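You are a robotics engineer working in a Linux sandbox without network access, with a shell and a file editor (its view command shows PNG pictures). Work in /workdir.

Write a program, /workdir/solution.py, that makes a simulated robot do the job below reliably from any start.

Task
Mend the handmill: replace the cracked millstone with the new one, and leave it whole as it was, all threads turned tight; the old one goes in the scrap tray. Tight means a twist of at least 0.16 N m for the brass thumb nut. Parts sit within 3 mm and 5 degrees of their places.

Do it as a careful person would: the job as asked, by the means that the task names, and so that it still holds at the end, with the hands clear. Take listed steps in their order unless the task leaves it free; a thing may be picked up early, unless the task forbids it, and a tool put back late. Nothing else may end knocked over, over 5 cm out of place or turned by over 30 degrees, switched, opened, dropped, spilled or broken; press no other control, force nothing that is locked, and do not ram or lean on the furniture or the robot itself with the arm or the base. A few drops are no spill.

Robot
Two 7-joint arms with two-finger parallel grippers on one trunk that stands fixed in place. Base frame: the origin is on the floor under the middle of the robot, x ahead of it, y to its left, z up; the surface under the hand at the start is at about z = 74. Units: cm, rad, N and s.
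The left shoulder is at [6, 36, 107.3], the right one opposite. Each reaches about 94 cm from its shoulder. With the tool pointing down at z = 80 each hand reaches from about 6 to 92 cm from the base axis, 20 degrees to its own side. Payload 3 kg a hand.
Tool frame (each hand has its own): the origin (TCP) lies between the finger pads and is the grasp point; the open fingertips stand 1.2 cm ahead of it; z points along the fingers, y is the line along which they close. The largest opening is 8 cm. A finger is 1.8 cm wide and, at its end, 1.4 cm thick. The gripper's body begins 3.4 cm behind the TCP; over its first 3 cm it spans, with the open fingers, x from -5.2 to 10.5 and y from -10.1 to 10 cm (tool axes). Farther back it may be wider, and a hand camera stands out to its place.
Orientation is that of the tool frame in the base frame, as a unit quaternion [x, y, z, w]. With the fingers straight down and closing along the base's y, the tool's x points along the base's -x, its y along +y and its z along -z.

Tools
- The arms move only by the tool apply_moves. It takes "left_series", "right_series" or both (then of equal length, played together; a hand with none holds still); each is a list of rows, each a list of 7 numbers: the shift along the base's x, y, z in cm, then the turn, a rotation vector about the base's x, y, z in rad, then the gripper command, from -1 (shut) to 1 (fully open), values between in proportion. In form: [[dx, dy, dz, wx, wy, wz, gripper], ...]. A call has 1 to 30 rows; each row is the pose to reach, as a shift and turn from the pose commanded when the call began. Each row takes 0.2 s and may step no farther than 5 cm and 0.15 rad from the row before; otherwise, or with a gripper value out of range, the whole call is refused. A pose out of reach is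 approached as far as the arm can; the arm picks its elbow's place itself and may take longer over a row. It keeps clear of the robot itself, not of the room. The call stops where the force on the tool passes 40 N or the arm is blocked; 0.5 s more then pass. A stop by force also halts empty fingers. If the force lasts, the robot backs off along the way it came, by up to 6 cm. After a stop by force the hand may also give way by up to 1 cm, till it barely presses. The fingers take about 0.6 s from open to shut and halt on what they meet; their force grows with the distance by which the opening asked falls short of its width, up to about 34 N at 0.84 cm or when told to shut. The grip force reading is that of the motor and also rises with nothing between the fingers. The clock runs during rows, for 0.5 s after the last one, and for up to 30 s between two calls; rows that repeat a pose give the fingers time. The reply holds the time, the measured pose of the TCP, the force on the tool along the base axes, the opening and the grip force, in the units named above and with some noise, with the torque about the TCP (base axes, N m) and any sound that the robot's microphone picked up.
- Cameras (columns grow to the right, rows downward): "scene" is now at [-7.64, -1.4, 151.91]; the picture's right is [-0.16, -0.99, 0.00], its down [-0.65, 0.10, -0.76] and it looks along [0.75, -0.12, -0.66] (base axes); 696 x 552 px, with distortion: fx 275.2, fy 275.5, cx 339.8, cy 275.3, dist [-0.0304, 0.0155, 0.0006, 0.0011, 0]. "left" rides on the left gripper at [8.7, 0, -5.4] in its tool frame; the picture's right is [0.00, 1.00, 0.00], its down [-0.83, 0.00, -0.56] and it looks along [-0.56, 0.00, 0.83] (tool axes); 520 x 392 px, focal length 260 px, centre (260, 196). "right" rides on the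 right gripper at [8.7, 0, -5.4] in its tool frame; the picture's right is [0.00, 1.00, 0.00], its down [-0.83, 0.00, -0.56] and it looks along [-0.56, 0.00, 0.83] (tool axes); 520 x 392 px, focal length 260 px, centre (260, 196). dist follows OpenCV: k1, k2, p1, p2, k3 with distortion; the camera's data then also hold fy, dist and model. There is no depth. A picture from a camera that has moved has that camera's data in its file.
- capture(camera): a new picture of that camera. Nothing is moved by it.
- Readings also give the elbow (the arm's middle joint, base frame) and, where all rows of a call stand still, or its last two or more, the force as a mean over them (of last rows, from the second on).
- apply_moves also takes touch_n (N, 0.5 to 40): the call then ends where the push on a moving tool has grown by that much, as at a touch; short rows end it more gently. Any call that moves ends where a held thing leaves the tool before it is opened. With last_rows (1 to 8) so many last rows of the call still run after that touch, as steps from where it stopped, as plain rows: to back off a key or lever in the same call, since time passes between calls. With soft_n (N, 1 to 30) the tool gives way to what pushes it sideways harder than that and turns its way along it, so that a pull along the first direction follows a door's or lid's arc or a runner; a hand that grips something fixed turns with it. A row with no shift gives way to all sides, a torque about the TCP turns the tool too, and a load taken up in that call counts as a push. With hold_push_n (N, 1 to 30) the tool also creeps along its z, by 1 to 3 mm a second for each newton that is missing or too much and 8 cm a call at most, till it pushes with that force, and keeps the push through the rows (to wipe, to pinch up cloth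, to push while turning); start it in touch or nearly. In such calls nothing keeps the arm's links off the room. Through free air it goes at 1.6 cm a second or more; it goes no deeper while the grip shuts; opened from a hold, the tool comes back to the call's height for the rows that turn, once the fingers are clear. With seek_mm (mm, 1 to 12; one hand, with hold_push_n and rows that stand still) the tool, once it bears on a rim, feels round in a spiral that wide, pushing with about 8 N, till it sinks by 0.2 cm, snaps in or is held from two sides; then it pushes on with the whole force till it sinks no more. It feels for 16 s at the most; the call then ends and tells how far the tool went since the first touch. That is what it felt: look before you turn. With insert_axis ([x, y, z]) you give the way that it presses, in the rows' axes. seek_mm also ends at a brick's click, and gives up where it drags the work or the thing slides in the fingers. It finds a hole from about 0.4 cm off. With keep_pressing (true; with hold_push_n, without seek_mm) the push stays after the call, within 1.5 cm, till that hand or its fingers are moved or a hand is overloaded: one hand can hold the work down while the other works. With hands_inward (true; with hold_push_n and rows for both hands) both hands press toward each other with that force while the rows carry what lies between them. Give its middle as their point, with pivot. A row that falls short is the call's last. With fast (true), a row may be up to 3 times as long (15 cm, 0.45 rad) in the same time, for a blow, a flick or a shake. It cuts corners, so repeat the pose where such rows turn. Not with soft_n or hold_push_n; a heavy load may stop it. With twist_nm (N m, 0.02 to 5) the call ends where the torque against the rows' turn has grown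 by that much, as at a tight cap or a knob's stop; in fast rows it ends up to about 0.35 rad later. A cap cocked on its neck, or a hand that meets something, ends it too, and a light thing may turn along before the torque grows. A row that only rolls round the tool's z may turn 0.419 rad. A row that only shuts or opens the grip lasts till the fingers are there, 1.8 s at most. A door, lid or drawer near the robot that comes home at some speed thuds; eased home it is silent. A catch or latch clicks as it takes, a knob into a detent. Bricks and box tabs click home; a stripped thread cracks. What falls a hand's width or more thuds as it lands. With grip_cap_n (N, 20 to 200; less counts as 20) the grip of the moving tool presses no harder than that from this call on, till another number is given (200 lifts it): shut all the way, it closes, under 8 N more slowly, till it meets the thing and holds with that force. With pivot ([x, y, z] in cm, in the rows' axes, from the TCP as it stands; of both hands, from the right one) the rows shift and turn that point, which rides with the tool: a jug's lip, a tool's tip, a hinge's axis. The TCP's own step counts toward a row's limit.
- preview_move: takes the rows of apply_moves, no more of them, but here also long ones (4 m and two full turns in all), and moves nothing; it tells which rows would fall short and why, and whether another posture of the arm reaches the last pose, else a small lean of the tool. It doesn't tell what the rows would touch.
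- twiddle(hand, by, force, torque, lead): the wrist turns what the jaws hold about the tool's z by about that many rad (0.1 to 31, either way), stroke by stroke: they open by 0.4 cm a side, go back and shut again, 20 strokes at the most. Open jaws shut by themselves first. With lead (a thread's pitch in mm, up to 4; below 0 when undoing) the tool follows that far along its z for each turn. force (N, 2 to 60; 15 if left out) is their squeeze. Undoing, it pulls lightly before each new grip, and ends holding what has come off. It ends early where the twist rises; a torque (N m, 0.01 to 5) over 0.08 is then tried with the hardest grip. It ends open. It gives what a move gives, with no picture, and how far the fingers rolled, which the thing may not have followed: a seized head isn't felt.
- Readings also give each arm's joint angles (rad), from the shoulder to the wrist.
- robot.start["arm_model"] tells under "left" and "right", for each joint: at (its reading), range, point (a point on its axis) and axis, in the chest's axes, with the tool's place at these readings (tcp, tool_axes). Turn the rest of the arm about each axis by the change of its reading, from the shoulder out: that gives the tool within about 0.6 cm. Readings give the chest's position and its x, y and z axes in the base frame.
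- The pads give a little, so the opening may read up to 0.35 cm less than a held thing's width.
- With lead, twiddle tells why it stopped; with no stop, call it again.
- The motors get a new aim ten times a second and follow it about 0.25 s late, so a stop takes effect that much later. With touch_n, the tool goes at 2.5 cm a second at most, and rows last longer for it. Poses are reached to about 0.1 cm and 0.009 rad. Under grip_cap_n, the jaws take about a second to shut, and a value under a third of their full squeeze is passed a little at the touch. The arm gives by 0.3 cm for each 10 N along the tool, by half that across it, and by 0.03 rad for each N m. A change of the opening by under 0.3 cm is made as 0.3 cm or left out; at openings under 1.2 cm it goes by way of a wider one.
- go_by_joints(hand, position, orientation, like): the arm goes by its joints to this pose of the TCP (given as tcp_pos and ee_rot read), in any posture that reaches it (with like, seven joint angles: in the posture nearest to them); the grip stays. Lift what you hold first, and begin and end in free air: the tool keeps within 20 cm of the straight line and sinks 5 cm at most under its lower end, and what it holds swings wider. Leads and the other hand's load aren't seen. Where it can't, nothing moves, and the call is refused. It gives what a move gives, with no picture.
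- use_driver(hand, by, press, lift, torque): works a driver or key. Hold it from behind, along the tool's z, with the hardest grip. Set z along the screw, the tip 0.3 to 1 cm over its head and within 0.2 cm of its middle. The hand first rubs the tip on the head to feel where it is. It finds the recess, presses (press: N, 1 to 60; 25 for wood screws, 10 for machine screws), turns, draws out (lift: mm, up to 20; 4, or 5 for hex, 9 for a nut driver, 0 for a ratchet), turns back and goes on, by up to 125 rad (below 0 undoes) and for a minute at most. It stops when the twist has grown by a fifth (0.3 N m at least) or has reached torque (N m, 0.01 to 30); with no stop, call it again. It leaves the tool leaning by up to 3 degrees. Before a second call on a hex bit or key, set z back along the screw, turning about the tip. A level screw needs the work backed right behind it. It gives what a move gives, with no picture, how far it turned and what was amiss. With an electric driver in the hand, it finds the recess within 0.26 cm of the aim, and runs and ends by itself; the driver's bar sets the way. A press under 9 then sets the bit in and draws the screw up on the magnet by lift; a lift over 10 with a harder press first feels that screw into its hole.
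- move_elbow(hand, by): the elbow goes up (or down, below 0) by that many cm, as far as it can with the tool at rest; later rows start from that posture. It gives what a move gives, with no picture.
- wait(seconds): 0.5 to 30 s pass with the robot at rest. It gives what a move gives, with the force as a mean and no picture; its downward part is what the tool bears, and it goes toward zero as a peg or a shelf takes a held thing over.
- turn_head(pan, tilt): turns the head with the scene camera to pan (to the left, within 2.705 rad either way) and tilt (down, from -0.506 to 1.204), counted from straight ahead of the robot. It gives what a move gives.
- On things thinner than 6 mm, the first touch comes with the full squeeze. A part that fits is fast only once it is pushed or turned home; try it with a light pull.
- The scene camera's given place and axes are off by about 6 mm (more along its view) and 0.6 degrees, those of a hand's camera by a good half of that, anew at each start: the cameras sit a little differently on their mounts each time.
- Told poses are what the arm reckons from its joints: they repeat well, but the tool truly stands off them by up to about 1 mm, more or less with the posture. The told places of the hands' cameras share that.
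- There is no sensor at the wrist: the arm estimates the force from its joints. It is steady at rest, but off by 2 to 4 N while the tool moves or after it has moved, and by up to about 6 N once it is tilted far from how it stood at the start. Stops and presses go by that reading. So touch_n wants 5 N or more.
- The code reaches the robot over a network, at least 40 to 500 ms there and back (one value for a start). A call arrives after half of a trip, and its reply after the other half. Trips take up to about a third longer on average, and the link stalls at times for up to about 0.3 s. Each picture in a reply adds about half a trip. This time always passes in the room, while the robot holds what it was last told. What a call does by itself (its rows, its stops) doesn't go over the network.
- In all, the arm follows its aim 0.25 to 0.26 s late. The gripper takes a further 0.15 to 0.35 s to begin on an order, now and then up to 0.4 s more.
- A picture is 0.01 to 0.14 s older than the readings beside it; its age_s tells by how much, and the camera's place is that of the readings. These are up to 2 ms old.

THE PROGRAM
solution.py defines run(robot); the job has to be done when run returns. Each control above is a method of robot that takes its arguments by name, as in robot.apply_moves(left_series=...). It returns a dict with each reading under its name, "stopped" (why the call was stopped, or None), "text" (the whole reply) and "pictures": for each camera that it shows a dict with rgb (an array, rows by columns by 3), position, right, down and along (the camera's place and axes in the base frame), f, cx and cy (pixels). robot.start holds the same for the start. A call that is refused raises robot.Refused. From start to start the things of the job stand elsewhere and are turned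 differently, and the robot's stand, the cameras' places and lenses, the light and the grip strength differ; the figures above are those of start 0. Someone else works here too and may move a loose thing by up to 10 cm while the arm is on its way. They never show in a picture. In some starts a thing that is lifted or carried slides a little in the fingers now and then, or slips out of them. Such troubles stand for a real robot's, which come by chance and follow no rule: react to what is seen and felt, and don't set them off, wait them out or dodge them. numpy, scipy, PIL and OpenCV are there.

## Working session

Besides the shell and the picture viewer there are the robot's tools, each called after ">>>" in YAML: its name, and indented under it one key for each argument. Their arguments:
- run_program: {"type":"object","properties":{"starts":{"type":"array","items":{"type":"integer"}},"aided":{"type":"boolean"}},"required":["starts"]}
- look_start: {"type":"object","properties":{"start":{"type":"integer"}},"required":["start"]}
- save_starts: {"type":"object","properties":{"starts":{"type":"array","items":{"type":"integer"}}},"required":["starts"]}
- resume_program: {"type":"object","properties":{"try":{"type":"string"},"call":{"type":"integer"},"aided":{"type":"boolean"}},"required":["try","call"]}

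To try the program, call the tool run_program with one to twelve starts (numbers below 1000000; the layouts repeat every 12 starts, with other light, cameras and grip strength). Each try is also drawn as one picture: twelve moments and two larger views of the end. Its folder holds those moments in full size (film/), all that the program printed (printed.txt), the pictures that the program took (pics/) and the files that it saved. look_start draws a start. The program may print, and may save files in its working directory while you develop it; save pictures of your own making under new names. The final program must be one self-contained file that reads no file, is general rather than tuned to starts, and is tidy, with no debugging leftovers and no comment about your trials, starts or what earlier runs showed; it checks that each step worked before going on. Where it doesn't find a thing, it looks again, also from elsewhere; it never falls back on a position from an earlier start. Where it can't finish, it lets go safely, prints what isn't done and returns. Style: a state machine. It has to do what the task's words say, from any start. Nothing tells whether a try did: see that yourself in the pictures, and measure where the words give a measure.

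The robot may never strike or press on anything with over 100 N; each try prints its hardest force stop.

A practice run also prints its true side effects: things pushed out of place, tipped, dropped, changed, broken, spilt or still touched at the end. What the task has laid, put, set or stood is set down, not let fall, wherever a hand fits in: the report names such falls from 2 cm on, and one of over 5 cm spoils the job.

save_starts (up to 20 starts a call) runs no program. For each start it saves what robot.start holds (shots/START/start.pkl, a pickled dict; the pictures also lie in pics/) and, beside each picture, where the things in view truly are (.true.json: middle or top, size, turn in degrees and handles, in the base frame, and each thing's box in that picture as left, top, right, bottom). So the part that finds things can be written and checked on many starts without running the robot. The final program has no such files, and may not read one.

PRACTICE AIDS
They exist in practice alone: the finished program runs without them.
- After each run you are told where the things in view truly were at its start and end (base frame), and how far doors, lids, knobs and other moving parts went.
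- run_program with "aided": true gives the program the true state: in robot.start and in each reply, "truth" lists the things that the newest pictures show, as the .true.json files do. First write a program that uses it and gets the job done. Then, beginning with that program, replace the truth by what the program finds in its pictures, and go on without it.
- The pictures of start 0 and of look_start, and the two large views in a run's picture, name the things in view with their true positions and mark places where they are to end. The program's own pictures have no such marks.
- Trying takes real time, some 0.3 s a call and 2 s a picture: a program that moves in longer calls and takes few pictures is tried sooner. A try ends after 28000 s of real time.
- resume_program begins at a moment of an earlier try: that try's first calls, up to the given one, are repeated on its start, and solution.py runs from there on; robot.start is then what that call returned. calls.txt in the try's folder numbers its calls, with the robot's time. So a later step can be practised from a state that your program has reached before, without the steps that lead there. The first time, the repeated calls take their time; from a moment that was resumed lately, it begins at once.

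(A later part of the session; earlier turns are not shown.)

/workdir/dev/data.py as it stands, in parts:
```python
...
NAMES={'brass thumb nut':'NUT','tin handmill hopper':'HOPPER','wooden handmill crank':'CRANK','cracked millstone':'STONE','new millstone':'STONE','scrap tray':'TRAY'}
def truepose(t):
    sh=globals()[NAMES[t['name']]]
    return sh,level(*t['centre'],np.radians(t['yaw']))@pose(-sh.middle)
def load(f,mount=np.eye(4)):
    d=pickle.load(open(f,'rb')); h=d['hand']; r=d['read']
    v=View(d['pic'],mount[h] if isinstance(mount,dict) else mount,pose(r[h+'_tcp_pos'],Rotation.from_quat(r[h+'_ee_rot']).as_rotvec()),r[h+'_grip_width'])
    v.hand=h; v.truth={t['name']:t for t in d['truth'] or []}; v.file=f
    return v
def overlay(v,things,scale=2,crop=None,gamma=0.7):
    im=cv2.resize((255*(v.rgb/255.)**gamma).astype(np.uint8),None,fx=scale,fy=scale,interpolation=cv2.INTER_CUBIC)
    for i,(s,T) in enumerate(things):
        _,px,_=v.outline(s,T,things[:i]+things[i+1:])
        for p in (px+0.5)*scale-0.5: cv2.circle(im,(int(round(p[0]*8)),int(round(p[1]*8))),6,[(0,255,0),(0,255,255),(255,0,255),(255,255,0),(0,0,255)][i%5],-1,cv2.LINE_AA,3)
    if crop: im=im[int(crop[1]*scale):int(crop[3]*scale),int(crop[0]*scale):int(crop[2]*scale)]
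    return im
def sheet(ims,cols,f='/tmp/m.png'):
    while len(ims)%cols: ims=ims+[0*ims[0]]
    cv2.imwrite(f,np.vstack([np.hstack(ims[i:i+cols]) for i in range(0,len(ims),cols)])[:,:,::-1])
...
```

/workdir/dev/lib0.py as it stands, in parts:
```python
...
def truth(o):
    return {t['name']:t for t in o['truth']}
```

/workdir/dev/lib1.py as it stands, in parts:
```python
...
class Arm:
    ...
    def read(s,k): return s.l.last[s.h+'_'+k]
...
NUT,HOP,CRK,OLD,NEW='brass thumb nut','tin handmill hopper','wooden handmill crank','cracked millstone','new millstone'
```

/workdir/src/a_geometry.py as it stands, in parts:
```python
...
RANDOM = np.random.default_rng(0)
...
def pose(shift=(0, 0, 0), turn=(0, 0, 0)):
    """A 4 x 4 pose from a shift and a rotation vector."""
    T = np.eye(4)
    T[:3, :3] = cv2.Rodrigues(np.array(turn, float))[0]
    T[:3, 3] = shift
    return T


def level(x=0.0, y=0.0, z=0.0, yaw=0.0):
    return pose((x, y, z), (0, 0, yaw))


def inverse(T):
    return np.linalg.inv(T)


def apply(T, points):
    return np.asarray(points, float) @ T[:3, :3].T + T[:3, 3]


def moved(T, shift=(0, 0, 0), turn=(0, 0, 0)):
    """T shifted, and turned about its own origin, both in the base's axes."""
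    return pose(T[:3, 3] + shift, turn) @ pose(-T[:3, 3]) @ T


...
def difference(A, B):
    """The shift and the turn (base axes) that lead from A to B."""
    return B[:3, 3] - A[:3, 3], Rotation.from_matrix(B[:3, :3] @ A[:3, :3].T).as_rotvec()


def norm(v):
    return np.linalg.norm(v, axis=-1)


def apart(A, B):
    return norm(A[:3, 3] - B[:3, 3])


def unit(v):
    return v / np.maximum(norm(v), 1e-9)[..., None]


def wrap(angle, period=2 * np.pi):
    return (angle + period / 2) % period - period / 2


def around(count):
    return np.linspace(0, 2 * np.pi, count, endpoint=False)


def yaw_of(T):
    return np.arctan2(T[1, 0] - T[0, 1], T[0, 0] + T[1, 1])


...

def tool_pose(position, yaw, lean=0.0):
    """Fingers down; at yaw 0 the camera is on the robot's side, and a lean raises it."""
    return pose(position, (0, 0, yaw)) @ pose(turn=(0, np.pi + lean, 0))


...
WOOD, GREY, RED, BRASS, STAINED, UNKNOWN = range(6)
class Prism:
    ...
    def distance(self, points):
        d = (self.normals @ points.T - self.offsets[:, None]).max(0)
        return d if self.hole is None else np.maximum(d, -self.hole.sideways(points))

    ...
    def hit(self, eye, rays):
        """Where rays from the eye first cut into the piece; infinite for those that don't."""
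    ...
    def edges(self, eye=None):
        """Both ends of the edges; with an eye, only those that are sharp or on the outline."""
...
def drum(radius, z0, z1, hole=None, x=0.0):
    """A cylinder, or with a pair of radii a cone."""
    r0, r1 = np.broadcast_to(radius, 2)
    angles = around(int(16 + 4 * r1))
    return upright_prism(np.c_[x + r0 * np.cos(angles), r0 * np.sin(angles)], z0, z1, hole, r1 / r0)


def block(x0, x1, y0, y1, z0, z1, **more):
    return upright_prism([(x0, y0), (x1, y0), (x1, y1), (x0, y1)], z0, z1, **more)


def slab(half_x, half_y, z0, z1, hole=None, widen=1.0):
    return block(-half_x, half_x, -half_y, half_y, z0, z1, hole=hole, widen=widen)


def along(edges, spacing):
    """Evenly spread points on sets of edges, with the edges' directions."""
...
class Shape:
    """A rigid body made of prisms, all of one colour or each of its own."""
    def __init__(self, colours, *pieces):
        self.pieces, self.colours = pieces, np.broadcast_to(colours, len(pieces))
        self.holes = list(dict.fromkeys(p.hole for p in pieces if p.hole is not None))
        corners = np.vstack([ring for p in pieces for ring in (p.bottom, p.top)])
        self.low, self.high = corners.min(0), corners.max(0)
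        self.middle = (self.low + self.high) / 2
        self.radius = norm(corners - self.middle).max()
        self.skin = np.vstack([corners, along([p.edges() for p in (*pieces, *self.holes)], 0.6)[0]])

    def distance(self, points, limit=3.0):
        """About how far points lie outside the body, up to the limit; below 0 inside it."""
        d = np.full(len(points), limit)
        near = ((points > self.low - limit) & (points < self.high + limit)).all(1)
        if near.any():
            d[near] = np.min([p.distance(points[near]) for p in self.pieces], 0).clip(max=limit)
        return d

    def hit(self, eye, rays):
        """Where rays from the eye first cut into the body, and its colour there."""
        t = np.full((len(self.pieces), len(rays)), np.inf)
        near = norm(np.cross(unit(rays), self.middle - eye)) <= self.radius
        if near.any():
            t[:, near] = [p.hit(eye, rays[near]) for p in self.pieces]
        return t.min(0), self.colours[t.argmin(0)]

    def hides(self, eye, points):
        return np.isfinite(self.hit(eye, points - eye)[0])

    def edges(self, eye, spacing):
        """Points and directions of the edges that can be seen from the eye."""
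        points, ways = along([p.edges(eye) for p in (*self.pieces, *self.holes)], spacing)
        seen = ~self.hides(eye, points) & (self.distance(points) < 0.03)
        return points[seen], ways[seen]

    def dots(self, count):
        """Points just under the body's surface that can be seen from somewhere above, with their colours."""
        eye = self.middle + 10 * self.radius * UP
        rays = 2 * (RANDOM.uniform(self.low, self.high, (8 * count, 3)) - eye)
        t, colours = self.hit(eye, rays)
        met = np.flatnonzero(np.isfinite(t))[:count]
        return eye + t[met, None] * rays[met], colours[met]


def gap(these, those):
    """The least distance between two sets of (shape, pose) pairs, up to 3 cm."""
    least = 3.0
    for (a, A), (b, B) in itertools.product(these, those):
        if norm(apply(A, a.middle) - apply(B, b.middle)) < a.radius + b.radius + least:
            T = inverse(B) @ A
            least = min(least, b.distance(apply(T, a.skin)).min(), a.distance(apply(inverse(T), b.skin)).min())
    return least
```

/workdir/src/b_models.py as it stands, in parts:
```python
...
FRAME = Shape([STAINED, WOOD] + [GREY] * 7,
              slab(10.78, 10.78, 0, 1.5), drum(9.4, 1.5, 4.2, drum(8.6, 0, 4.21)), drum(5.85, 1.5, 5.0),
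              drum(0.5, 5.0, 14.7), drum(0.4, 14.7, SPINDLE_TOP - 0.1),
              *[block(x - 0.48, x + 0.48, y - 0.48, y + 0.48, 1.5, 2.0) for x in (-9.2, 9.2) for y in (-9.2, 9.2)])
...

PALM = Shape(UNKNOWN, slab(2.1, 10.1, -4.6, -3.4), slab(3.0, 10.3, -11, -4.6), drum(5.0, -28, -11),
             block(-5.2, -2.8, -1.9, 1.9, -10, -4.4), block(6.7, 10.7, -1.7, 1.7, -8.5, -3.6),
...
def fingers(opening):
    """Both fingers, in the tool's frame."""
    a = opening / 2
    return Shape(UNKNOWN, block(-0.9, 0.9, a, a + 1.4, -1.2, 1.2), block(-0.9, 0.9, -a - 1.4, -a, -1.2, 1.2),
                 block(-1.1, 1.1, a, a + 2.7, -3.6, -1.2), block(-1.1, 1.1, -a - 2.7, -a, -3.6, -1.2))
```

View /tmp/m.png

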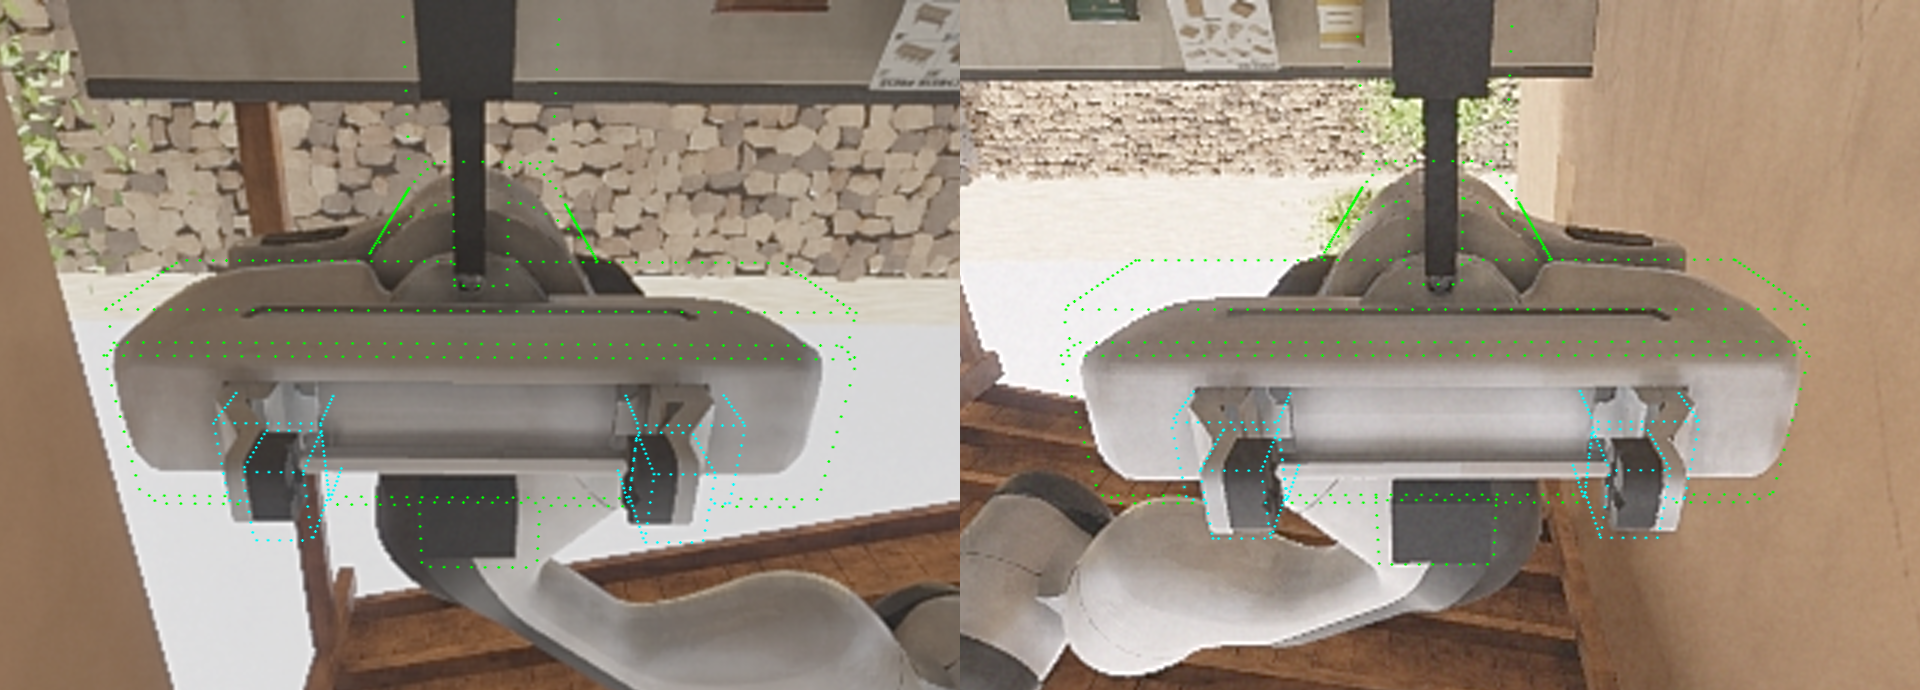

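```bash
cd /workdir/src && python3 - <<'E'
s=open('a_geometry.py').read()
s=s.replace(" & (self.distance(points) < 0.03)","")
i=s.index("\n    def dots(self, count):"); j=s.index("\n\ndef gap(")
s=s[:i]+s[j:]
s=s.replace("""        self.skin = np.vstack([corners, along([p.edges() for p in (*pieces, *self.holes)], 0.6)[0]])
""","""        self.skin = np.vstack([corners, along([p.edges() for p in (*pieces, *self.holes)], 0.6)[0]])

    def dots(self, count=120):
        \"\"\"Some points of the body that stand out from the table, with their colours.\"\"\"
        colours = self.colours[np.argmin([abs(p.distance(self.skin)) for p in self.pieces], 0)]
        chosen = RANDOM.choice(np.flatnonzero(colours != WOOD), count)
        return self.skin[chosen], colours[chosen]
""")
open('a_geometry.py','w').write(s)
s=open('b_models.py').read()
s=s.replace("drum(8.6, 0, 4.21)","drum(8.6, 1.49, 4.21)").replace("slab(2.1, 10.1, -4.6, -3.4), slab(3.0, 10.3","slab(2.0, 10.1, -4.6, -3.4), slab(2.6, 10.3")
open('b_models.py','w').write(s)
E
cd ../dev && cat >> data.py <<'E'
RUNS=['007_start7','008_start0','008_start1','008_start2','008_start4','008_start5']
SEAT={'STONE':5,'CRANK':7.2,'HOPPER':8.8,'NUT':14.87}
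def dataset(runs=RUNS,tags=None):
    cams=pickle.load(open('/workdir/dev/dims.pkl','rb'))[1]
    for r in runs:
        log=pickle.load(open(f'/workdir/runs/{r}/log.pkl','rb'))
        c=[t for t in log[0][3]['truth'] if 'nut' in t['name']][0]['centre']; M=level(c[0],c[1],74,-np.pi/2)
        mount={h:pose(cams[r,h][:3],cams[r,h][3:6]) for h in('left','right')}
        for f in sorted(glob.glob(f'/workdir/runs/{r}/[0-9]*.pkl')):
            tag=f.split('_')[-1][:-4]
            if tags and tag not in tags: continue
            v=load(f,mount); v.tag=tag; v.run=r; v.M=M; v.things={'frame':(FRAME,M)}; v.name=r[-6:]+'/'+f.split('/')[-1][:-4]
            for n,t in v.truth.items():
                if n in NAMES: v.things[n]=truepose(t)
            yield v
E
cat > t6.py <<'E'
from data import *
from collections import defaultdict
S=defaultdict(list)
for v in dataset(tags=('survey','cal','find','parked','new','fitted')):
    light=np.log(cv2.GaussianBlur(v.rgb.astype(np.float32),(0,0),1)+5); tint=light[...,:2]-light[...,1:]
    wood=np.array([.24,.35]); some=tint[::4,::4].reshape(-1,2)
    for reach in(.15,.1,.06,.06): wood=np.median(some[norm(some-wood)<reach],0)
    S['woodabs'].append(wood[None])
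    yy,xx=np.mgrid[0:392:4,0:520:4]; rays=np.c_[(np.c_[xx.ravel(),yy.ravel()]-v.centre)/v.f,np.ones(xx.size)]*200
    ts=[];nm=[]
    for n,(s,T) in [*v.things.items(),('fing',(v.fingers,v.tool)),('table',(Shape(WOOD,block(58,90,-60,60,70,74)),np.eye(4)))]:
        C=inverse(T)@v.camera; t,c=s.hit(C[:3,3],rays@C[:3,:3].T); ts.append(t); nm.append([n+str(k) for k in c])
    ts=np.array(ts); k=ts.argmin(0); nm=np.array(nm)[k,np.arange(len(k))]; nm[~np.isfinite(ts.min(0))]='bg'
    for n in set(nm):
        m=ndimage.binary_erosion((nm==n).reshape(xx.shape)).ravel()
        if m.sum()>3: x=some[m]-wood; S[n].append(x[RANDOM.choice(len(x),100)])
for n in sorted(S):
    x=np.vstack(S[n]); print('%-26s'%n,len(S[n]),np.percentile(x[:,0],[1,5,50,95,99]),np.percentile(x[:,1],[1,5,50,95,99]))
im=np.zeros((900,900,3),np.uint8)
for n,c in {'table0':(255,255,255),'frame0':(150,150,150),'frame4':(255,128,0),'brass thumb nut3':(255,255,0),'scrap tray2':(255,0,0),'wooden handmill crank2':(255,0,255),'wooden handmill crank0':(0,255,0),'tin handmill hopper1':(0,255,255),'new millstone1':(0,0,255),'cracked millstone1':(0,128,128)}.items():
    x=np.vstack(S[n]); p=np.clip((x+0.7)*600,0,899).astype(int); im[p[:,1],p[:,0]]=c
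for g in np.arange(-.6,.8,.2): cv2.putText(im,'%.1f'%g,(int((g+.7)*600),15),0,.5,(255,255,255)); cv2.putText(im,'%.1f'%g,(0,int((g+.7)*600)),0,.5,(255,255,255))
sheet([im],1)
E
time python3 t6.py
```

```text
bg                         146 [-0.21 -0.19 -0.02  0.05  0.15] [-0.31 -0.25 -0.02  0.03  0.05]
brass thumb nut3           84 [-0.06 -0.03  0.07  0.22  0.25] [-0.06  0.07  0.27  0.36  0.39]
cracked millstone1         83 [-0.18 -0.16 -0.13 -0.07  0.02] [-0.23 -0.21 -0.17 -0.13 -0.11]
fing5                      147 [-0.23 -0.21 -0.16  0.02  0.09] [-0.31 -0.29 -0.24 -0.    0.02]
frame0                     112 [-0.05 -0.03  0.03  0.1   0.12] [-0.1  -0.06  0.03  0.08  0.1 ]
frame1                     96 [-0.24 -0.23 -0.17 -0.07  0.02] [-0.32 -0.29 -0.24 -0.14 -0.01]
frame4                     121 [-0.07 -0.06  0.12  0.17  0.21] [-0.11 -0.07  0.01  0.1   0.12]
new millstone1             95 [-0.22 -0.21 -0.18 -0.15 -0.12] [-0.3  -0.29 -0.26 -0.23 -0.21]
scrap tray2                94 [0.05 0.16 0.33 0.45 0.48] [-0.24 -0.21 -0.14 -0.06 -0.04]
table0                     147 [-0.09 -0.04 -0.    0.03  0.05] [-0.15 -0.04 -0.    0.03  0.04]
tin handmill hopper1       87 [-0.26 -0.25 -0.22 -0.08 -0.01] [-0.33 -0.32 -0.28 -0.16 -0.04]
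woodabs                    147 [0.16 0.16 0.23 0.28 0.29] [0.23 0.24 0.29 0.34 0.35]
wooden handmill crank0     86 [-0.    0.01  0.05  0.11  0.16] [-0.08 -0.01  0.06  0.1   0.12]
wooden handmill crank2     97 [-0.05  0.03  0.18  0.29  0.31] [-0.24 -0.22 -0.15 -0.08 -0.01]
real	0m9.950s
user	0m16.162s
sys	0m0.212s
```

View /tmp/m.png

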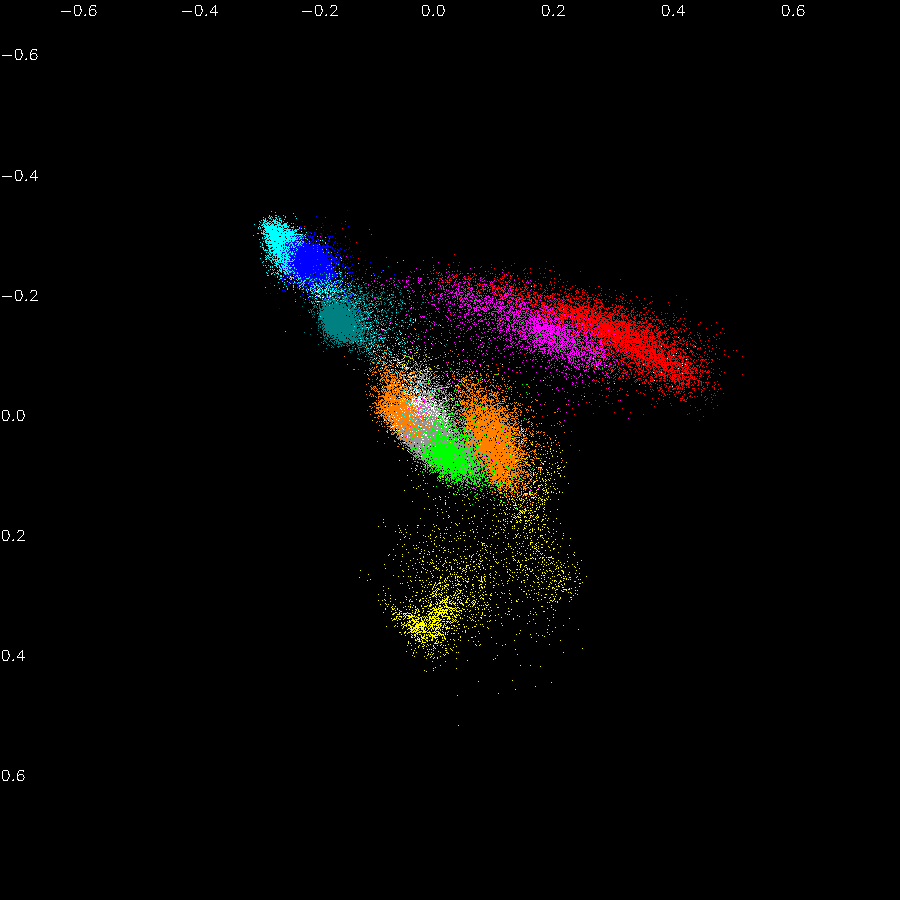

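```bash
cd /workdir/src && cat > c_vision.py <<'E'
# ---------------------------------------------------------------- seeing

# log(red / green) and log(green / blue) of each colour, counted from those of the table's wood
TINTS = np.float32([(0, 0), (-0.16, -0.21), (0.16, -0.16), (0.08, 0.25), (0.14, 0.03)])
# how far a pose is likely to be off, as a shift and a turn
ON_TABLE = (1, 1, 1e-3, 1e-4, 1e-4, 0.2)
ANY_WAY = (1, 1, 1, 0.2, 0.2, 0.2)
FINE = (3, 2, 1.4, 1, 0.7)


def colours_in(rgb):
    light = np.log(cv2.GaussianBlur(rgb.astype(np.float32), (0, 0), 1) + 5)
    tint = light[..., :2] - light[..., 1:]
    some, wood = tint[::4, ::4].reshape(-1, 2), np.float32([0.23, 0.3])
    for reach in (0.14, 0.1, 0.06, 0.06):
        wood = np.median(np.vstack([wood, some[norm(some - wood) < reach]]), 0)
    return norm(tint[:, :, None] - wood - TINTS).argmin(-1)


class View:
    """One picture of a hand's camera, with where that camera and its hand stood."""

    def __init__(self, picture, mount, tool, opening):
        self.rgb, self.f = picture["rgb"], picture["f"]
        self.size = np.array(self.rgb.shape[1::-1])
        self.centre = np.array([picture["cx"], picture["cy"]]) - 0.5
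        self.told = np.eye(4)
        self.told[:3] = np.transpose([picture[k] for k in ("right", "down", "along", "position")])
        self.camera = self.told @ mount
        self.tool, self.fingers = tool, fingers(opening)
        self.colours = colours_in(self.rgb)
        smooth = cv2.GaussianBlur(np.log(self.rgb.astype(np.float32) + 15), (0, 0), 0.7)
        self.slopes = [cv2.Scharr(smooth, -1, *d, scale=1 / 32) for d in ((1, 0), (0, 1))]
        self.grain = np.median(norm(self.slopes[0]))

    def project(self, points, camera=None):
        p = apply(inverse(self.camera if camera is None else camera), points)
        return self.centre + self.f * p[..., :2] / np.maximum(p[..., 2:], 1e-3)

    def pixels(self, points):
        """Rows and columns of points, and which of them lie in the picture."""
        p = self.project(points)
        whole = np.clip(p + 0.5, 0, self.size - 1).astype(int)
        return whole[..., 1], whole[..., 0], ((p > 4) & (p < self.size - 5)).all(-1)

    def shows(self, points, others=()):
        seen = self.pixels(points)[2]
        for shape, T in [*others, (self.fingers, self.tool)]:
            back = inverse(T)
            seen[seen] = ~shape.hides(apply(back, self.camera[:3, 3]), apply(back, points[seen]))
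        return seen

    def witness(self, others):
        """A function that tells for points of given colours whether something new is seen there.

        It gives 1 for that colour where the other things don't account for it, a little where
        they do, -1 for another colour, and 0 for a point that can't be seen.
        """
        rows, columns = np.mgrid[1:self.size[1] + 1:3, 1:self.size[0] + 1:3]
        rays = 200 * np.c_[(np.c_[columns.ravel(), rows.ravel()] - self.centre) / self.f, np.ones(rows.size)]
        depth, expected = np.full(rows.shape, np.inf), np.full(rows.shape, UNKNOWN)
        for shape, T in [*others, (self.fingers, self.tool)]:
            camera = inverse(T) @ self.camera
            t, colour = (a.reshape(rows.shape) for a in shape.hit(camera[:3, 3], rays @ camera[:3, :3].T))
            expected, depth = np.where(200 * t < depth, colour, expected), np.minimum(200 * t, depth)
        seen = np.array([ndimage.maximum_filter(self.colours == c, 3) for c in range(UNKNOWN)])
        known = np.array([ndimage.maximum_filter(np.isin(expected, (c, UNKNOWN)), 5) for c in range(UNKNOWN)])

        def tell(points, colours):
            row, column, inside = self.pixels(points)
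            visible = (points - self.camera[:3, 3]) @ self.camera[:3, 2] < depth[row // 3, column // 3] + 0.5
            worth = np.where(known[colours, row // 3, column // 3], 0.3, 1.0)
            return inside * visible * np.where(seen[colours, row, column], worth, -1.0)
        return tell

    def outline(self, shape, T, others, spacing=3.5):
        """The visible edge points of a shape at T: in its own frame, as pixels, and their normals."""
        eye = apply(inverse(T), self.camera[:3, 3])
        points, ways = shape.edges(eye, spacing * norm(eye - shape.middle) / self.f)
        seen = self.shows(apply(T, points), others)
        pixels = self.project(apply(T, points[seen]))
        run = unit(self.project(apply(T, points[seen] + 0.01 * ways[seen])) - pixels)
        return points[seen], pixels, run[:, ::-1] * (-1, 1)

    def crossings(self, pixels, normals, reach):
        """Offsets and strengths (0 to 1) of the picture's edges on each pixel's normal."""
        steps = np.arange(-reach - 1, reach + 1.5)
        lines = pixels[:, None] + steps[:, None] * normals[:, None]
        run = (normals[:, ::-1] * (1, -1))[:, None]
        gx, gy = (sum(cv2.remap(slope, np.float32(lines + k * run), None, cv2.INTER_LINEAR)
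                      for k in (-1.7, 0, 1.7)) / 3 for slope in self.slopes)
        nx, ny = normals.T[..., None, None]
        across, beside = norm(gx * nx + gy * ny), norm(gx * ny - gy * nx)
        before, here, after = across[:, :-2], across[:, 1:-1], across[:, 2:]
        peak = (here > before) & (here >= after)
        offsets = steps[1:-1] + peak * 0.5 * (after - before) / (2 * here - before - after + 1e-9)
        contrast = np.maximum(here - 2 * beside[:, 1:-1], 0) ** 2
        return offsets, peak * contrast / (contrast + (1.5 * self.grain + 0.015) ** 2)


def fit(views, arrange, spread, blurs, others=()):
    """Lay model edges onto picture edges.

    arrange(x) gives the (shape, pose) pairs and a change of the camera's mount for the
    unknowns x, whose likely sizes are in spread. Edges are matched ever more narrowly,
    within each of the blurs (pixels) in turn. Returns x and the share of the model's
    edges that the pictures bear out.
    """
    spread = np.array(spread, float)
    x, support = np.zeros(len(spread)), 0.0
    for blur in blurs:
        (things, change), *trials = [arrange(x + dx) for dx in np.vstack([0 * x, 1e-4 * np.eye(len(x))])]
        found = []
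        for view in views:
            camera, view.camera = view.camera, view.camera @ change
            for i, (shape, T) in enumerate(things):
                points, pixels, normals = view.outline(shape, T, [*things[:i], *things[i + 1:], *others])
                if len(points) > 8:
                    rates = [((view.project(apply(t[i][1], points), camera @ c) - pixels) * normals).sum(1)
                             for t, c in trials]
                    found.append((np.transpose(rates) / 1e-4, *view.crossings(pixels, normals, int(3 * blur + 2))))
            view.camera = camera
        if not found:
            return x, 0.0
        J, offsets, strengths = map(np.vstack, zip(*found))
        dx, prior = np.zeros(len(x)), (2 * blur / spread) ** 2
        for _ in range(8):
            weights = strengths * np.exp(-0.5 * ((offsets - (J @ dx)[:, None]) / blur) ** 2)
            support = weights.max(1).mean()
            weights /= weights.sum(1, keepdims=True) + 0.3
            dx = np.linalg.solve(J.T * weights.sum(1) @ J + np.diag(prior),
                                 J.T @ (weights * offsets).sum(1) - prior * x)
        x = x + dx
    return x, support


def refine(views, shape, T, others, spread, blurs=FINE, axes=None):
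    """One shape's pose by its edges, and their support; spread holds in the given axes, or its own."""
    axes = T @ pose(shape.middle) if axes is None else axes

    def placed(x):
        return axes @ pose(x[:3], x[3:]) @ inverse(axes) @ T
    x, support = fit(views, lambda x: ([(shape, placed(x))], np.eye(4)), spread, blurs, others)
    return placed(x), support


def best_spin(views, shape, T, others, period):
    """T turned about its own axis to where the edges agree best."""
    spins = [refine(views, shape, T @ level(yaw=yaw), others, [1e-4] * 5 + [0.1], [2, 1], axes=T)
             for yaw in np.arange(0, period, 0.2)]
    return max(spins, key=lambda spin: spin[1], default=(T,))[0]


def search(views, shape, others, upright):
    """The few likeliest poses of a shape by its colours: upright on the table, or lying any way."""
    witnesses = [view.witness(others) for view in views]
    dots, colours = shape.dots()
    circle = 1.1 * shape.radius * np.c_[np.cos(around(12)), np.sin(around(12))]

    def rate(turns, middles):
        points = (dots - shape.middle) @ turns.as_matrix().transpose(0, 2, 1) + middles[:, None]
        return np.mean([tell(points, colours).mean(1)
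                        - (tell(middles[:, None] + circle @ view.camera[:3, :2].T, shape.colours[0]) == 1).mean(1)
                        for view, tell in zip(views, witnesses)], 0)

    heights = [1.2] if upright else np.arange(0.8, 19)
    grid = np.stack(np.meshgrid(np.arange(35, 110), np.arange(-80, 80), np.add(heights, TABLE_Z)), -1).reshape(-1, 3)
    votes = sum(tell(grid, shape.colours[0]) for tell in witnesses)
    anchors = RANDOM.choice(grid[votes >= max(votes.max() - 1.0, min(votes.max(), 0.9))], 8000)
    turns = Rotation.from_quat(RANDOM.normal(size=(8000, 4)) * ((0, 0, 1, 1) if upright else 1))
    middles = anchors + turns.apply(shape.middle - RANDOM.choice(dots[colours == shape.colours[0]], 8000))
    if upright:
        middles[:, 2] = TABLE_Z + shape.middle[2]
    best = np.argsort(-rate(turns, middles))[:40]
    for size in (0.3, 0.2, 0.15, 0.1, 0.07, 0.05, 0.03):
        best = np.repeat(best, 40)
        steps = RANDOM.normal(0, size, (len(best), 6)) * ((1, 1, 0, 0, 0, 1) if upright else 1)
        steps[::40] = 0
        turns = Rotation.from_rotvec(steps[:, 3:]) * turns[best]
        middles = middles[best] + 0.6 * shape.radius * steps[:, :3]
        scores = rate(turns, middles)
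        best = scores.reshape(40, 40).argmax(1) + 40 * np.arange(40)
    found = []
    for i in sorted(best, key=lambda i: -scores[i]):
        T = pose(middles[i], turns[i].as_rotvec()) @ pose(-shape.middle)
        differs = all(shape.distance(apply(inverse(F) @ T, dots)).max() > 0.15 * shape.radius for F, _ in found)
        if differs and scores[i] > max(0.1, 0.6 * scores.max()):
            found.append((T, scores[i]))
    return found[:3 if upright else 8]


E
cd ../dev && cat > t7.py <<'E'
from data import *
TABLE=(Shape(WOOD,block(52,125,-65,65,70,74)),np.eye(4))
for r in RUNS:
    vs=list(dataset([r],('survey',)))[:2]
    for v in vs: v.camera=v.told
    M=vs[0].M; th={**vs[0].things,**vs[1].things}
    t=time.time(); F=search(vs,FRAME,[TABLE],True); print(r,'mill %.1f'%(time.time()-t))
    for T,s in F:
        T2,su=refine(vs,FRAME,T,whole(T)[1:],ON_TABLE,(4,3,2,1.4))
        print('   ',T[:2,3]-M[:2,3],'%.1f'%np.degrees(wrap(yaw_of(T),np.pi/2)),round(s,2),T2[:2,3]-M[:2,3],'%.1f'%np.degrees(wrap(yaw_of(T2),np.pi/2)),round(su,2))
    for n,per in(('scrap tray',np.pi),('new millstone',np.pi/2)):
        sh,P=th[n]; o=[TABLE]+whole(M)
        t=time.time(); F=search(vs,sh,o,True); print(' ',n,'%.1f'%(time.time()-t))
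        for T,s in F:
            T2,su=refine(vs,sh,T,o,ON_TABLE,(3,2,1.4))
            print('   ',T[:2,3]-P[:2,3],'%.1f'%np.degrees(wrap(yaw_of(T)-yaw_of(P),per)),round(s,2),T2[:2,3]-P[:2,3],'%.1f'%np.degrees(wrap(yaw_of(T2)-yaw_of(P),per)),round(su,2))
E
time python3 t7.py
```

```text
007_start7 mill 0.5
    [ 0.24 -0.66] -0.4 0.42 [ 0.11 -0.33] 0.1 0.61
    [-0.44 -1.64] -10.3 0.4 [ 0.13 -0.33] 0.1 0.6
    [-0.58 -0.17] -22.1 0.32 [ 0.13 -0.32] -0.4 0.6
  scrap tray 0.5
    [ 0.78 -0.47] 5.2 0.48 [0.33 0.05] -0.5 0.69
    [-0.64 -0.75] -86.1 0.36 [-0.28  0.35] -89.4 0.45
  new millstone 0.5
    [35.77 -9.81] -34.4 0.6 [36.28 -9.6 ] -43.6 0.14
    [35.92 -9.68] -8.9 0.58 [36.6  -9.93] -13.4 0.11
    [35.76 -9.55] 34.1 0.57 [36.28 -9.46] 38.0 0.13
008_start0 mill 0.5
    [0.   0.59] 0.2 0.4 [ 0.05 -0.22] -0.2 0.67
    [-0.79  0.8 ] 22.6 0.33 [ 0.04 -0.22] -0.1 0.64
  scrap tray 0.6
    [ 0.   -0.48] -1.2 0.44 [-0.16 -0.35] 0.3 0.73
    [1.44 0.2 ] 89.0 0.35 [ 0.88 -0.2 ] -89.2 0.48
  new millstone 0.5
    [0.06 0.15] -37.1 0.88 [ 0.16 -0.02] -36.1 0.65
    [0.16 0.17] 19.7 0.85 [ 0.19 -0.03] 4.8 0.76
    [-0.07  0.08] -10.5 0.83 [ 0.17 -0.04] -2.4 0.78
008_start1 mill 0.5
    [ 0.09 -1.7 ] 5.1 0.32 [-0.13  0.15] 0.3 0.57
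    [1.29 1.23] 5.3 0.3 [-0.12  0.18] 0.3 0.57
    [0.99 1.37] -11.1 0.3 [-0.11  0.18] 0.3 0.57Traceback (most recent call last):
  File "/workdir/dev/t7.py", line 12, in <module>
    sh,P=th[n]; o=[TABLE]+whole(M)
         ~~^^^
KeyError: 'scrap tray'

real	0m4.980s
user	0m5.310s
sys	0m0.265s
```

```bash
cd /workdir/src && python3 - <<'E'
s=open('c_vision.py').read()
s=s.replace("maximum_filter(self.colours == c, 3)","maximum_filter(self.colours == c, 5)")
s=s.replace("""    best = np.argsort(-rate(turns, middles))[:40]
""","""    order = np.argsort(-rate(turns, middles))
    cells = np.c_[middles[order] // shape.radius, order % (2 if upright else 12)]
    best = order[np.sort(np.unique(cells, axis=0, return_index=True)[1])[:60]]
""")
s=s.replace("best = scores.reshape(40, 40).argmax(1) + 40 * np.arange(40)","best = scores.reshape(-1, 40).argmax(1) + np.arange(0, len(scores), 40)")
s=s.replace("np.arange(35, 110)","np.arange(35, 103)").replace("> 0.15 * shape.radius","> 0.18 * shape.radius")
open('c_vision.py','w').write(s)
E
cd ../dev && sed -i "s/th={\*\*vs\[0\].things,\*\*vs\[1\].things}/th={t['name']:truepose(t) for t in pickle.load(open(f'..\/runs\/{r}\/log.pkl','rb'))[0][3]['truth'] if t['name'] in NAMES}/" t7.py && time python3 t7.py
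```

```text
007_start7 mill 0.7
    [-0.2   0.03] 1.2 0.56 [ 0.13 -0.34] 0.0 0.6
  scrap tray 0.6
    [0.43 0.17] -2.1 0.6 [0.33 0.05] -0.5 0.69
    [-0.13 -1.17] 89.8 0.4 [-0.23  0.3 ] -88.8 0.45
  new millstone 0.6
    [31.43 -9.09] -20.4 0.58 [31.2  -9.72] -31.4 0.15
    [31.26 -9.47] 21.6 0.54 [31.25 -9.72] 24.8 0.16
    [-0.08 -0.01] -26.6 0.5 [-0.15 -0.2 ] -10.5 0.74
008_start0 mill 0.6
    [-0.09 -0.02] 1.1 0.48 [ 0.03 -0.22] -0.1 0.68
  scrap tray 0.5
    [-0.07 -0.52] -1.4 0.48 [-0.17 -0.35] 0.2 0.73
    [1.39 0.67] -87.9 0.35 [ 0.89 -0.12] -88.9 0.47
    [ 1.4  -0.49] -74.5 0.3 [ 0.25 -0.52] -79.5 0.36
  new millstone 0.6
    [-0.11  0.29] 29.9 0.89 [ 0.17 -0.03] 19.6 0.67
008_start1 mill 0.6
    [-0.73  0.11] 5.1 0.35 [-0.15  0.16] 0.3 0.59Traceback (most recent call last):
  File "/workdir/dev/t7.py", line 12, in <module>
    sh,P=th[n]; o=[TABLE]+whole(M)
         ~~^^^
KeyError: 'scrap tray'

real	0m5.265s
user	0m5.699s
sys	0m0.164s
```

```bash
cd /workdir/dev && cat > t8.py <<'E'
from data import *
from collections import defaultdict
TABLE=(Shape(WOOD,block(52,125,-65,65,70,74)),np.eye(4))
R=defaultdict(list)
W={'NUT':3.1,'HOPPER':1.8,'CRANK':2.0,'STONE':4.6,'TRAY':99}
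for v in dataset():
    rd=pickle.load(open(v.file,'rb'))['read']; w=rd[v.hand+'_grip_width']
    for n,(sh,T) in v.things.items():
        if n=='frame': continue
        k=NAMES[n]; o=[TABLE]+[x for m,x in v.things.items() if m!=n]
        held=abs(w-W[k])<.15 and sh.distance(apply(inverse(T),v.tool[None,:3,3]))[0]<1.5
        onmill=norm(T[:2,3]-v.M[:2,3])<1
        dots,col=sh.dots(); e=v.witness(o)(apply(T,dots),col); vis=(e!=0).mean(); ag=(e>0).sum()/max(1,(e!=0).sum())
        d=apart(v.camera,T)
        if held:
            P=v.tool@pose((RANDOM.normal()*.15,0,RANDOM.normal()*.25),(0,RANDOM.normal()*.05,0))@inverse(v.tool)@T
            F,su=refine([v],sh,P,o,(.5,.05,.5,.01,.1,.01),(10,7,5,3,2,1.4,1),axes=v.tool); key=(n,'held')
        elif vis<0.4 and not onmill: continue
        elif onmill:
            if d>30 or not v.pixels(T[None,:3,3])[2][0]: continue
            F,su=refine([v],sh,moved(T,(0,0,RANDOM.normal()*.15)),o,(.05,.05,.3,.02,.02,.1)); key=(n,'mill')
        else:
            F,su=refine([v],sh,moved(T,(*RANDOM.normal(size=2)*.2,0)),o,ON_TABLE,(6,4,3,2,1.4,1,.7)); key=(n,'near' if d<24 else 'far')
        ds,dr=difference(T@pose(sh.middle),F@pose(sh.middle))
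        R[key].append((ag,su,norm(ds[:2]),abs(ds[2]),57*norm(dr[:2]),57*abs(dr[2]),v.name))
for k in sorted(R):
    a=np.array([r[:6] for r in R[k]]); q=lambda i,p:np.percentile(a[:,i],p)
    print('%-12s %-4s %3d'%(k[0][:12],k[1],len(a)),'agree',q(0,[0,10,50]),'sup',q(1,[0,10,50]),'xy',q(2,[50,90,100]),'z',q(3,[50,100]),'tilt',q(4,[50,90,100]).round(1),'yaw',q(5,[50,90,100]).round(1),R[k][a[:,2].argmax()][6])
E
time python3 t8.py
```

```text
brass thumb  far   75 agree [0.85 0.94 0.99] sup [0.13 0.48 0.64] xy [0.09 0.15 0.97] z [0. 0.] tilt [0. 0. 0.] yaw [1.2 3.6 5.8] start4/134_survey
brass thumb  held  36 agree [0.51 0.62 0.82] sup [0.34 0.65 0.73] xy [0.16 0.22 0.31] z [0.11 1.1 ] tilt [ 0.4  0.8 11.7] yaw [0.  0.  0.1] start4/073_low
brass thumb  mill  46 agree [0.36 0.67 0.87] sup [0.46 0.51 0.63] xy [0.05 0.1  0.15] z [0.09 0.48] tilt [0.7 1.5 1.7] yaw [0.7 1.7 4.3] start5/021_cal
brass thumb  near  17 agree [0.46 0.62 0.96] sup [0.47 0.47 0.58] xy [0.08 0.11 0.14] z [0. 0.] tilt [0. 0. 0.] yaw [1.5 3.6 5.3] start4/125_low
cracked mill far   71 agree [0.91 0.97 1.  ] sup [0.51 0.59 0.65] xy [0.08 0.15 0.31] z [0. 0.] tilt [0. 0. 0.] yaw [0.3 0.9 1.5] start5/207_lost
cracked mill held  24 agree [0.67 0.82 0.95] sup [0.48 0.54 0.61] xy [0.09 0.22 0.25] z [0.06 0.16] tilt [0.3 0.5 0.7] yaw [0.1 0.1 0.2] start5/127_grip
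cracked mill mill  94 agree [0.87 0.96 1.  ] sup [0.39 0.46 0.58] xy [0.08 0.16 0.23] z [0.12 0.78] tilt [0.5 1.5 2.7] yaw [0.4 1.9 6.2] start5/121_old
cracked mill near   9 agree [0.97 0.98 1.  ] sup [0.48 0.5  0.53] xy [0.04 0.13 0.19] z [0. 0.] tilt [0. 0. 0.] yaw [0.4 0.7 0.8] start5/137_parked
new millston far   85 agree [0.93 0.97 1.  ] sup [0.49 0.56 0.65] xy [0.11 0.22 0.55] z [0. 0.] tilt [0. 0. 0.] yaw [0.4 0.9 2.1] start5/003_survey
new millston held  30 agree [0.84 0.9  0.99] sup [0.48 0.59 0.66] xy [0.09 0.13 0.15] z [0.07 0.32] tilt [0.3 0.4 0.5] yaw [0.1 0.2 0.3] start7/151_lifted
new millston mill  83 agree [0.9  0.98 1.  ] sup [0.28 0.35 0.44] xy [0.06 0.13 0.24] z [0.09 0.64] tilt [0.7 1.2 1.8] yaw [0.3 2.  6. ] start0/234_in
new millston near  13 agree [0.97 1.   1.  ] sup [0.32 0.43 0.59] xy [0.05 0.13 0.16] z [0. 0.] tilt [0. 0. 0.] yaw [0.3 0.5 2.1] start7/146_new
scrap tray   far  146 agree [0.8  0.9  0.95] sup [0.28 0.43 0.5 ] xy [0.14 0.26 0.63] z [0. 0.] tilt [0. 0. 0.] yaw [0.3 0.7 1.1] start5/008_cal
scrap tray   near  14 agree [0.74 0.79 0.91] sup [0.28 0.34 0.42] xy [0.15 0.28 0.31] z [0. 0.] tilt [0. 0. 0.] yaw [0.3 0.7 1.1] start5/137_parked
tin handmill far   39 agree [0.29 0.71 1.  ] sup [0.25 0.39 0.62] xy [0.1  0.23 0.35] z [0. 0.] tilt [0. 0. 0.] yaw [0.4 3.9 8. ] start5/131_carried
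tin handmill held  49 agree [0.75 0.88 0.96] sup [0.42 0.48 0.54] xy [0.05 0.08 0.13] z [0.03 0.12] tilt [0.3 0.8 0.9] yaw [0.1 0.2 0.3] start5/090_lifted
tin handmill mill  74 agree [0.95 0.98 1.  ] sup [0.44 0.5  0.65] xy [0.06 0.14 0.23] z [0.06 0.34] tilt [0.3 0.8 1.7] yaw [0.2 0.5 1. ] start5/021_cal
tin handmill near  16 agree [0.94 0.97 0.99] sup [0.3  0.42 0.61] xy [0.05 0.1  0.41] z [0. 0.] tilt [0. 0. 0.] yaw [0.3 0.5 0.5] start5/197_find
wooden handm far   39 agree [0.63 0.67 0.75] sup [0.24 0.29 0.45] xy [0.2  0.72 0.92] z [0. 0.] tilt [0. 0. 0.] yaw [1.3 3.5 6.9] start7/129_carried
wooden handm held  60 agree [0.64 0.71 0.82] sup [0.48 0.55 0.63] xy [0.06 0.1  0.15] z [0.06 0.18] tilt [0.5 0.9 1.7] yaw [0.2 0.4 0.5] start7/190_in
wooden handm mill 113 agree [0.27 0.46 0.79] sup [0.28 0.39 0.52] xy [0.05 0.12 0.22] z [0.07 0.31] tilt [0.4 1.  1.8] yaw [0.2 0.5 3. ] start5/071_lifted
wooden handm near  13 agree [0.51 0.66 0.74] sup [0.22 0.28 0.37] xy [0.18 0.6  0.69] z [0. 0.] tilt [0. 0. 0.] yaw [0.4 5.8 7.1] start5/175_find
real	2m27.889s
user	4m27.207s
sys	0m10.082s
```

```bash
cd /workdir/dev && cat > t9.py <<'E'
from data import *
ims=[]
want={'start4/073_low':'nut','start0/222_grip':'nut','start0/228_carried':'nut','start0/216_find':'nut','start0/012_cal':'nut','start0/270_tight':'nut','start5/175_find':'crank','start0/171_find':'crank'}
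for v in dataset(['008_start0','008_start4','008_start5'],('low','grip','carried','find','cal','tight')):
    if v.name in want:
        n=[k for k in v.things if want[v.name] in k][0]; sh,T=v.things[n]; print(v.name,v.truth[n]['centre'],v.truth[n]['tilt'],v.tool[:3,3])
        c=v.project(apply(T,sh.middle)); r=60 if sh is NUT else 160; c=np.clip(c,r,v.size-r).round()
        ims.append(overlay(v,[(sh,T)],240/r,(*(c-r),*(c+r))))
sheet(ims,4)
E
time python3 t9.py
```

```text
start0/012_cal [73.0, -5.0, 89.7] 0 [69.53 -2.87 98.92]
start0/171_find [65.0, 12.3, 78.5] 7 [65.12  7.27 84.91]
start0/216_find [65.8, -49.0, 74.8] 0 [ 65.75 -49.06  80.02]
start0/222_grip [65.8, -49.0, 74.8] 0 [ 65.75 -49.    75.32]
start0/228_carried [72.9, -5.1, 92.5] 0 [72.92 -5.08 92.91]
start0/270_tight [73.0, -5.0, 89.7] 0 [72.97 -5.01 90.25]
start4/073_low [79.0, -17.0, 75.9] 0 [ 79.04 -16.92  76.33]
start5/175_find [81.3, -27.0, 79.2] 15 [ 81.13 -32.    85.05]
real	0m4.483s
user	0m4.286s
sys	0m0.376s
```

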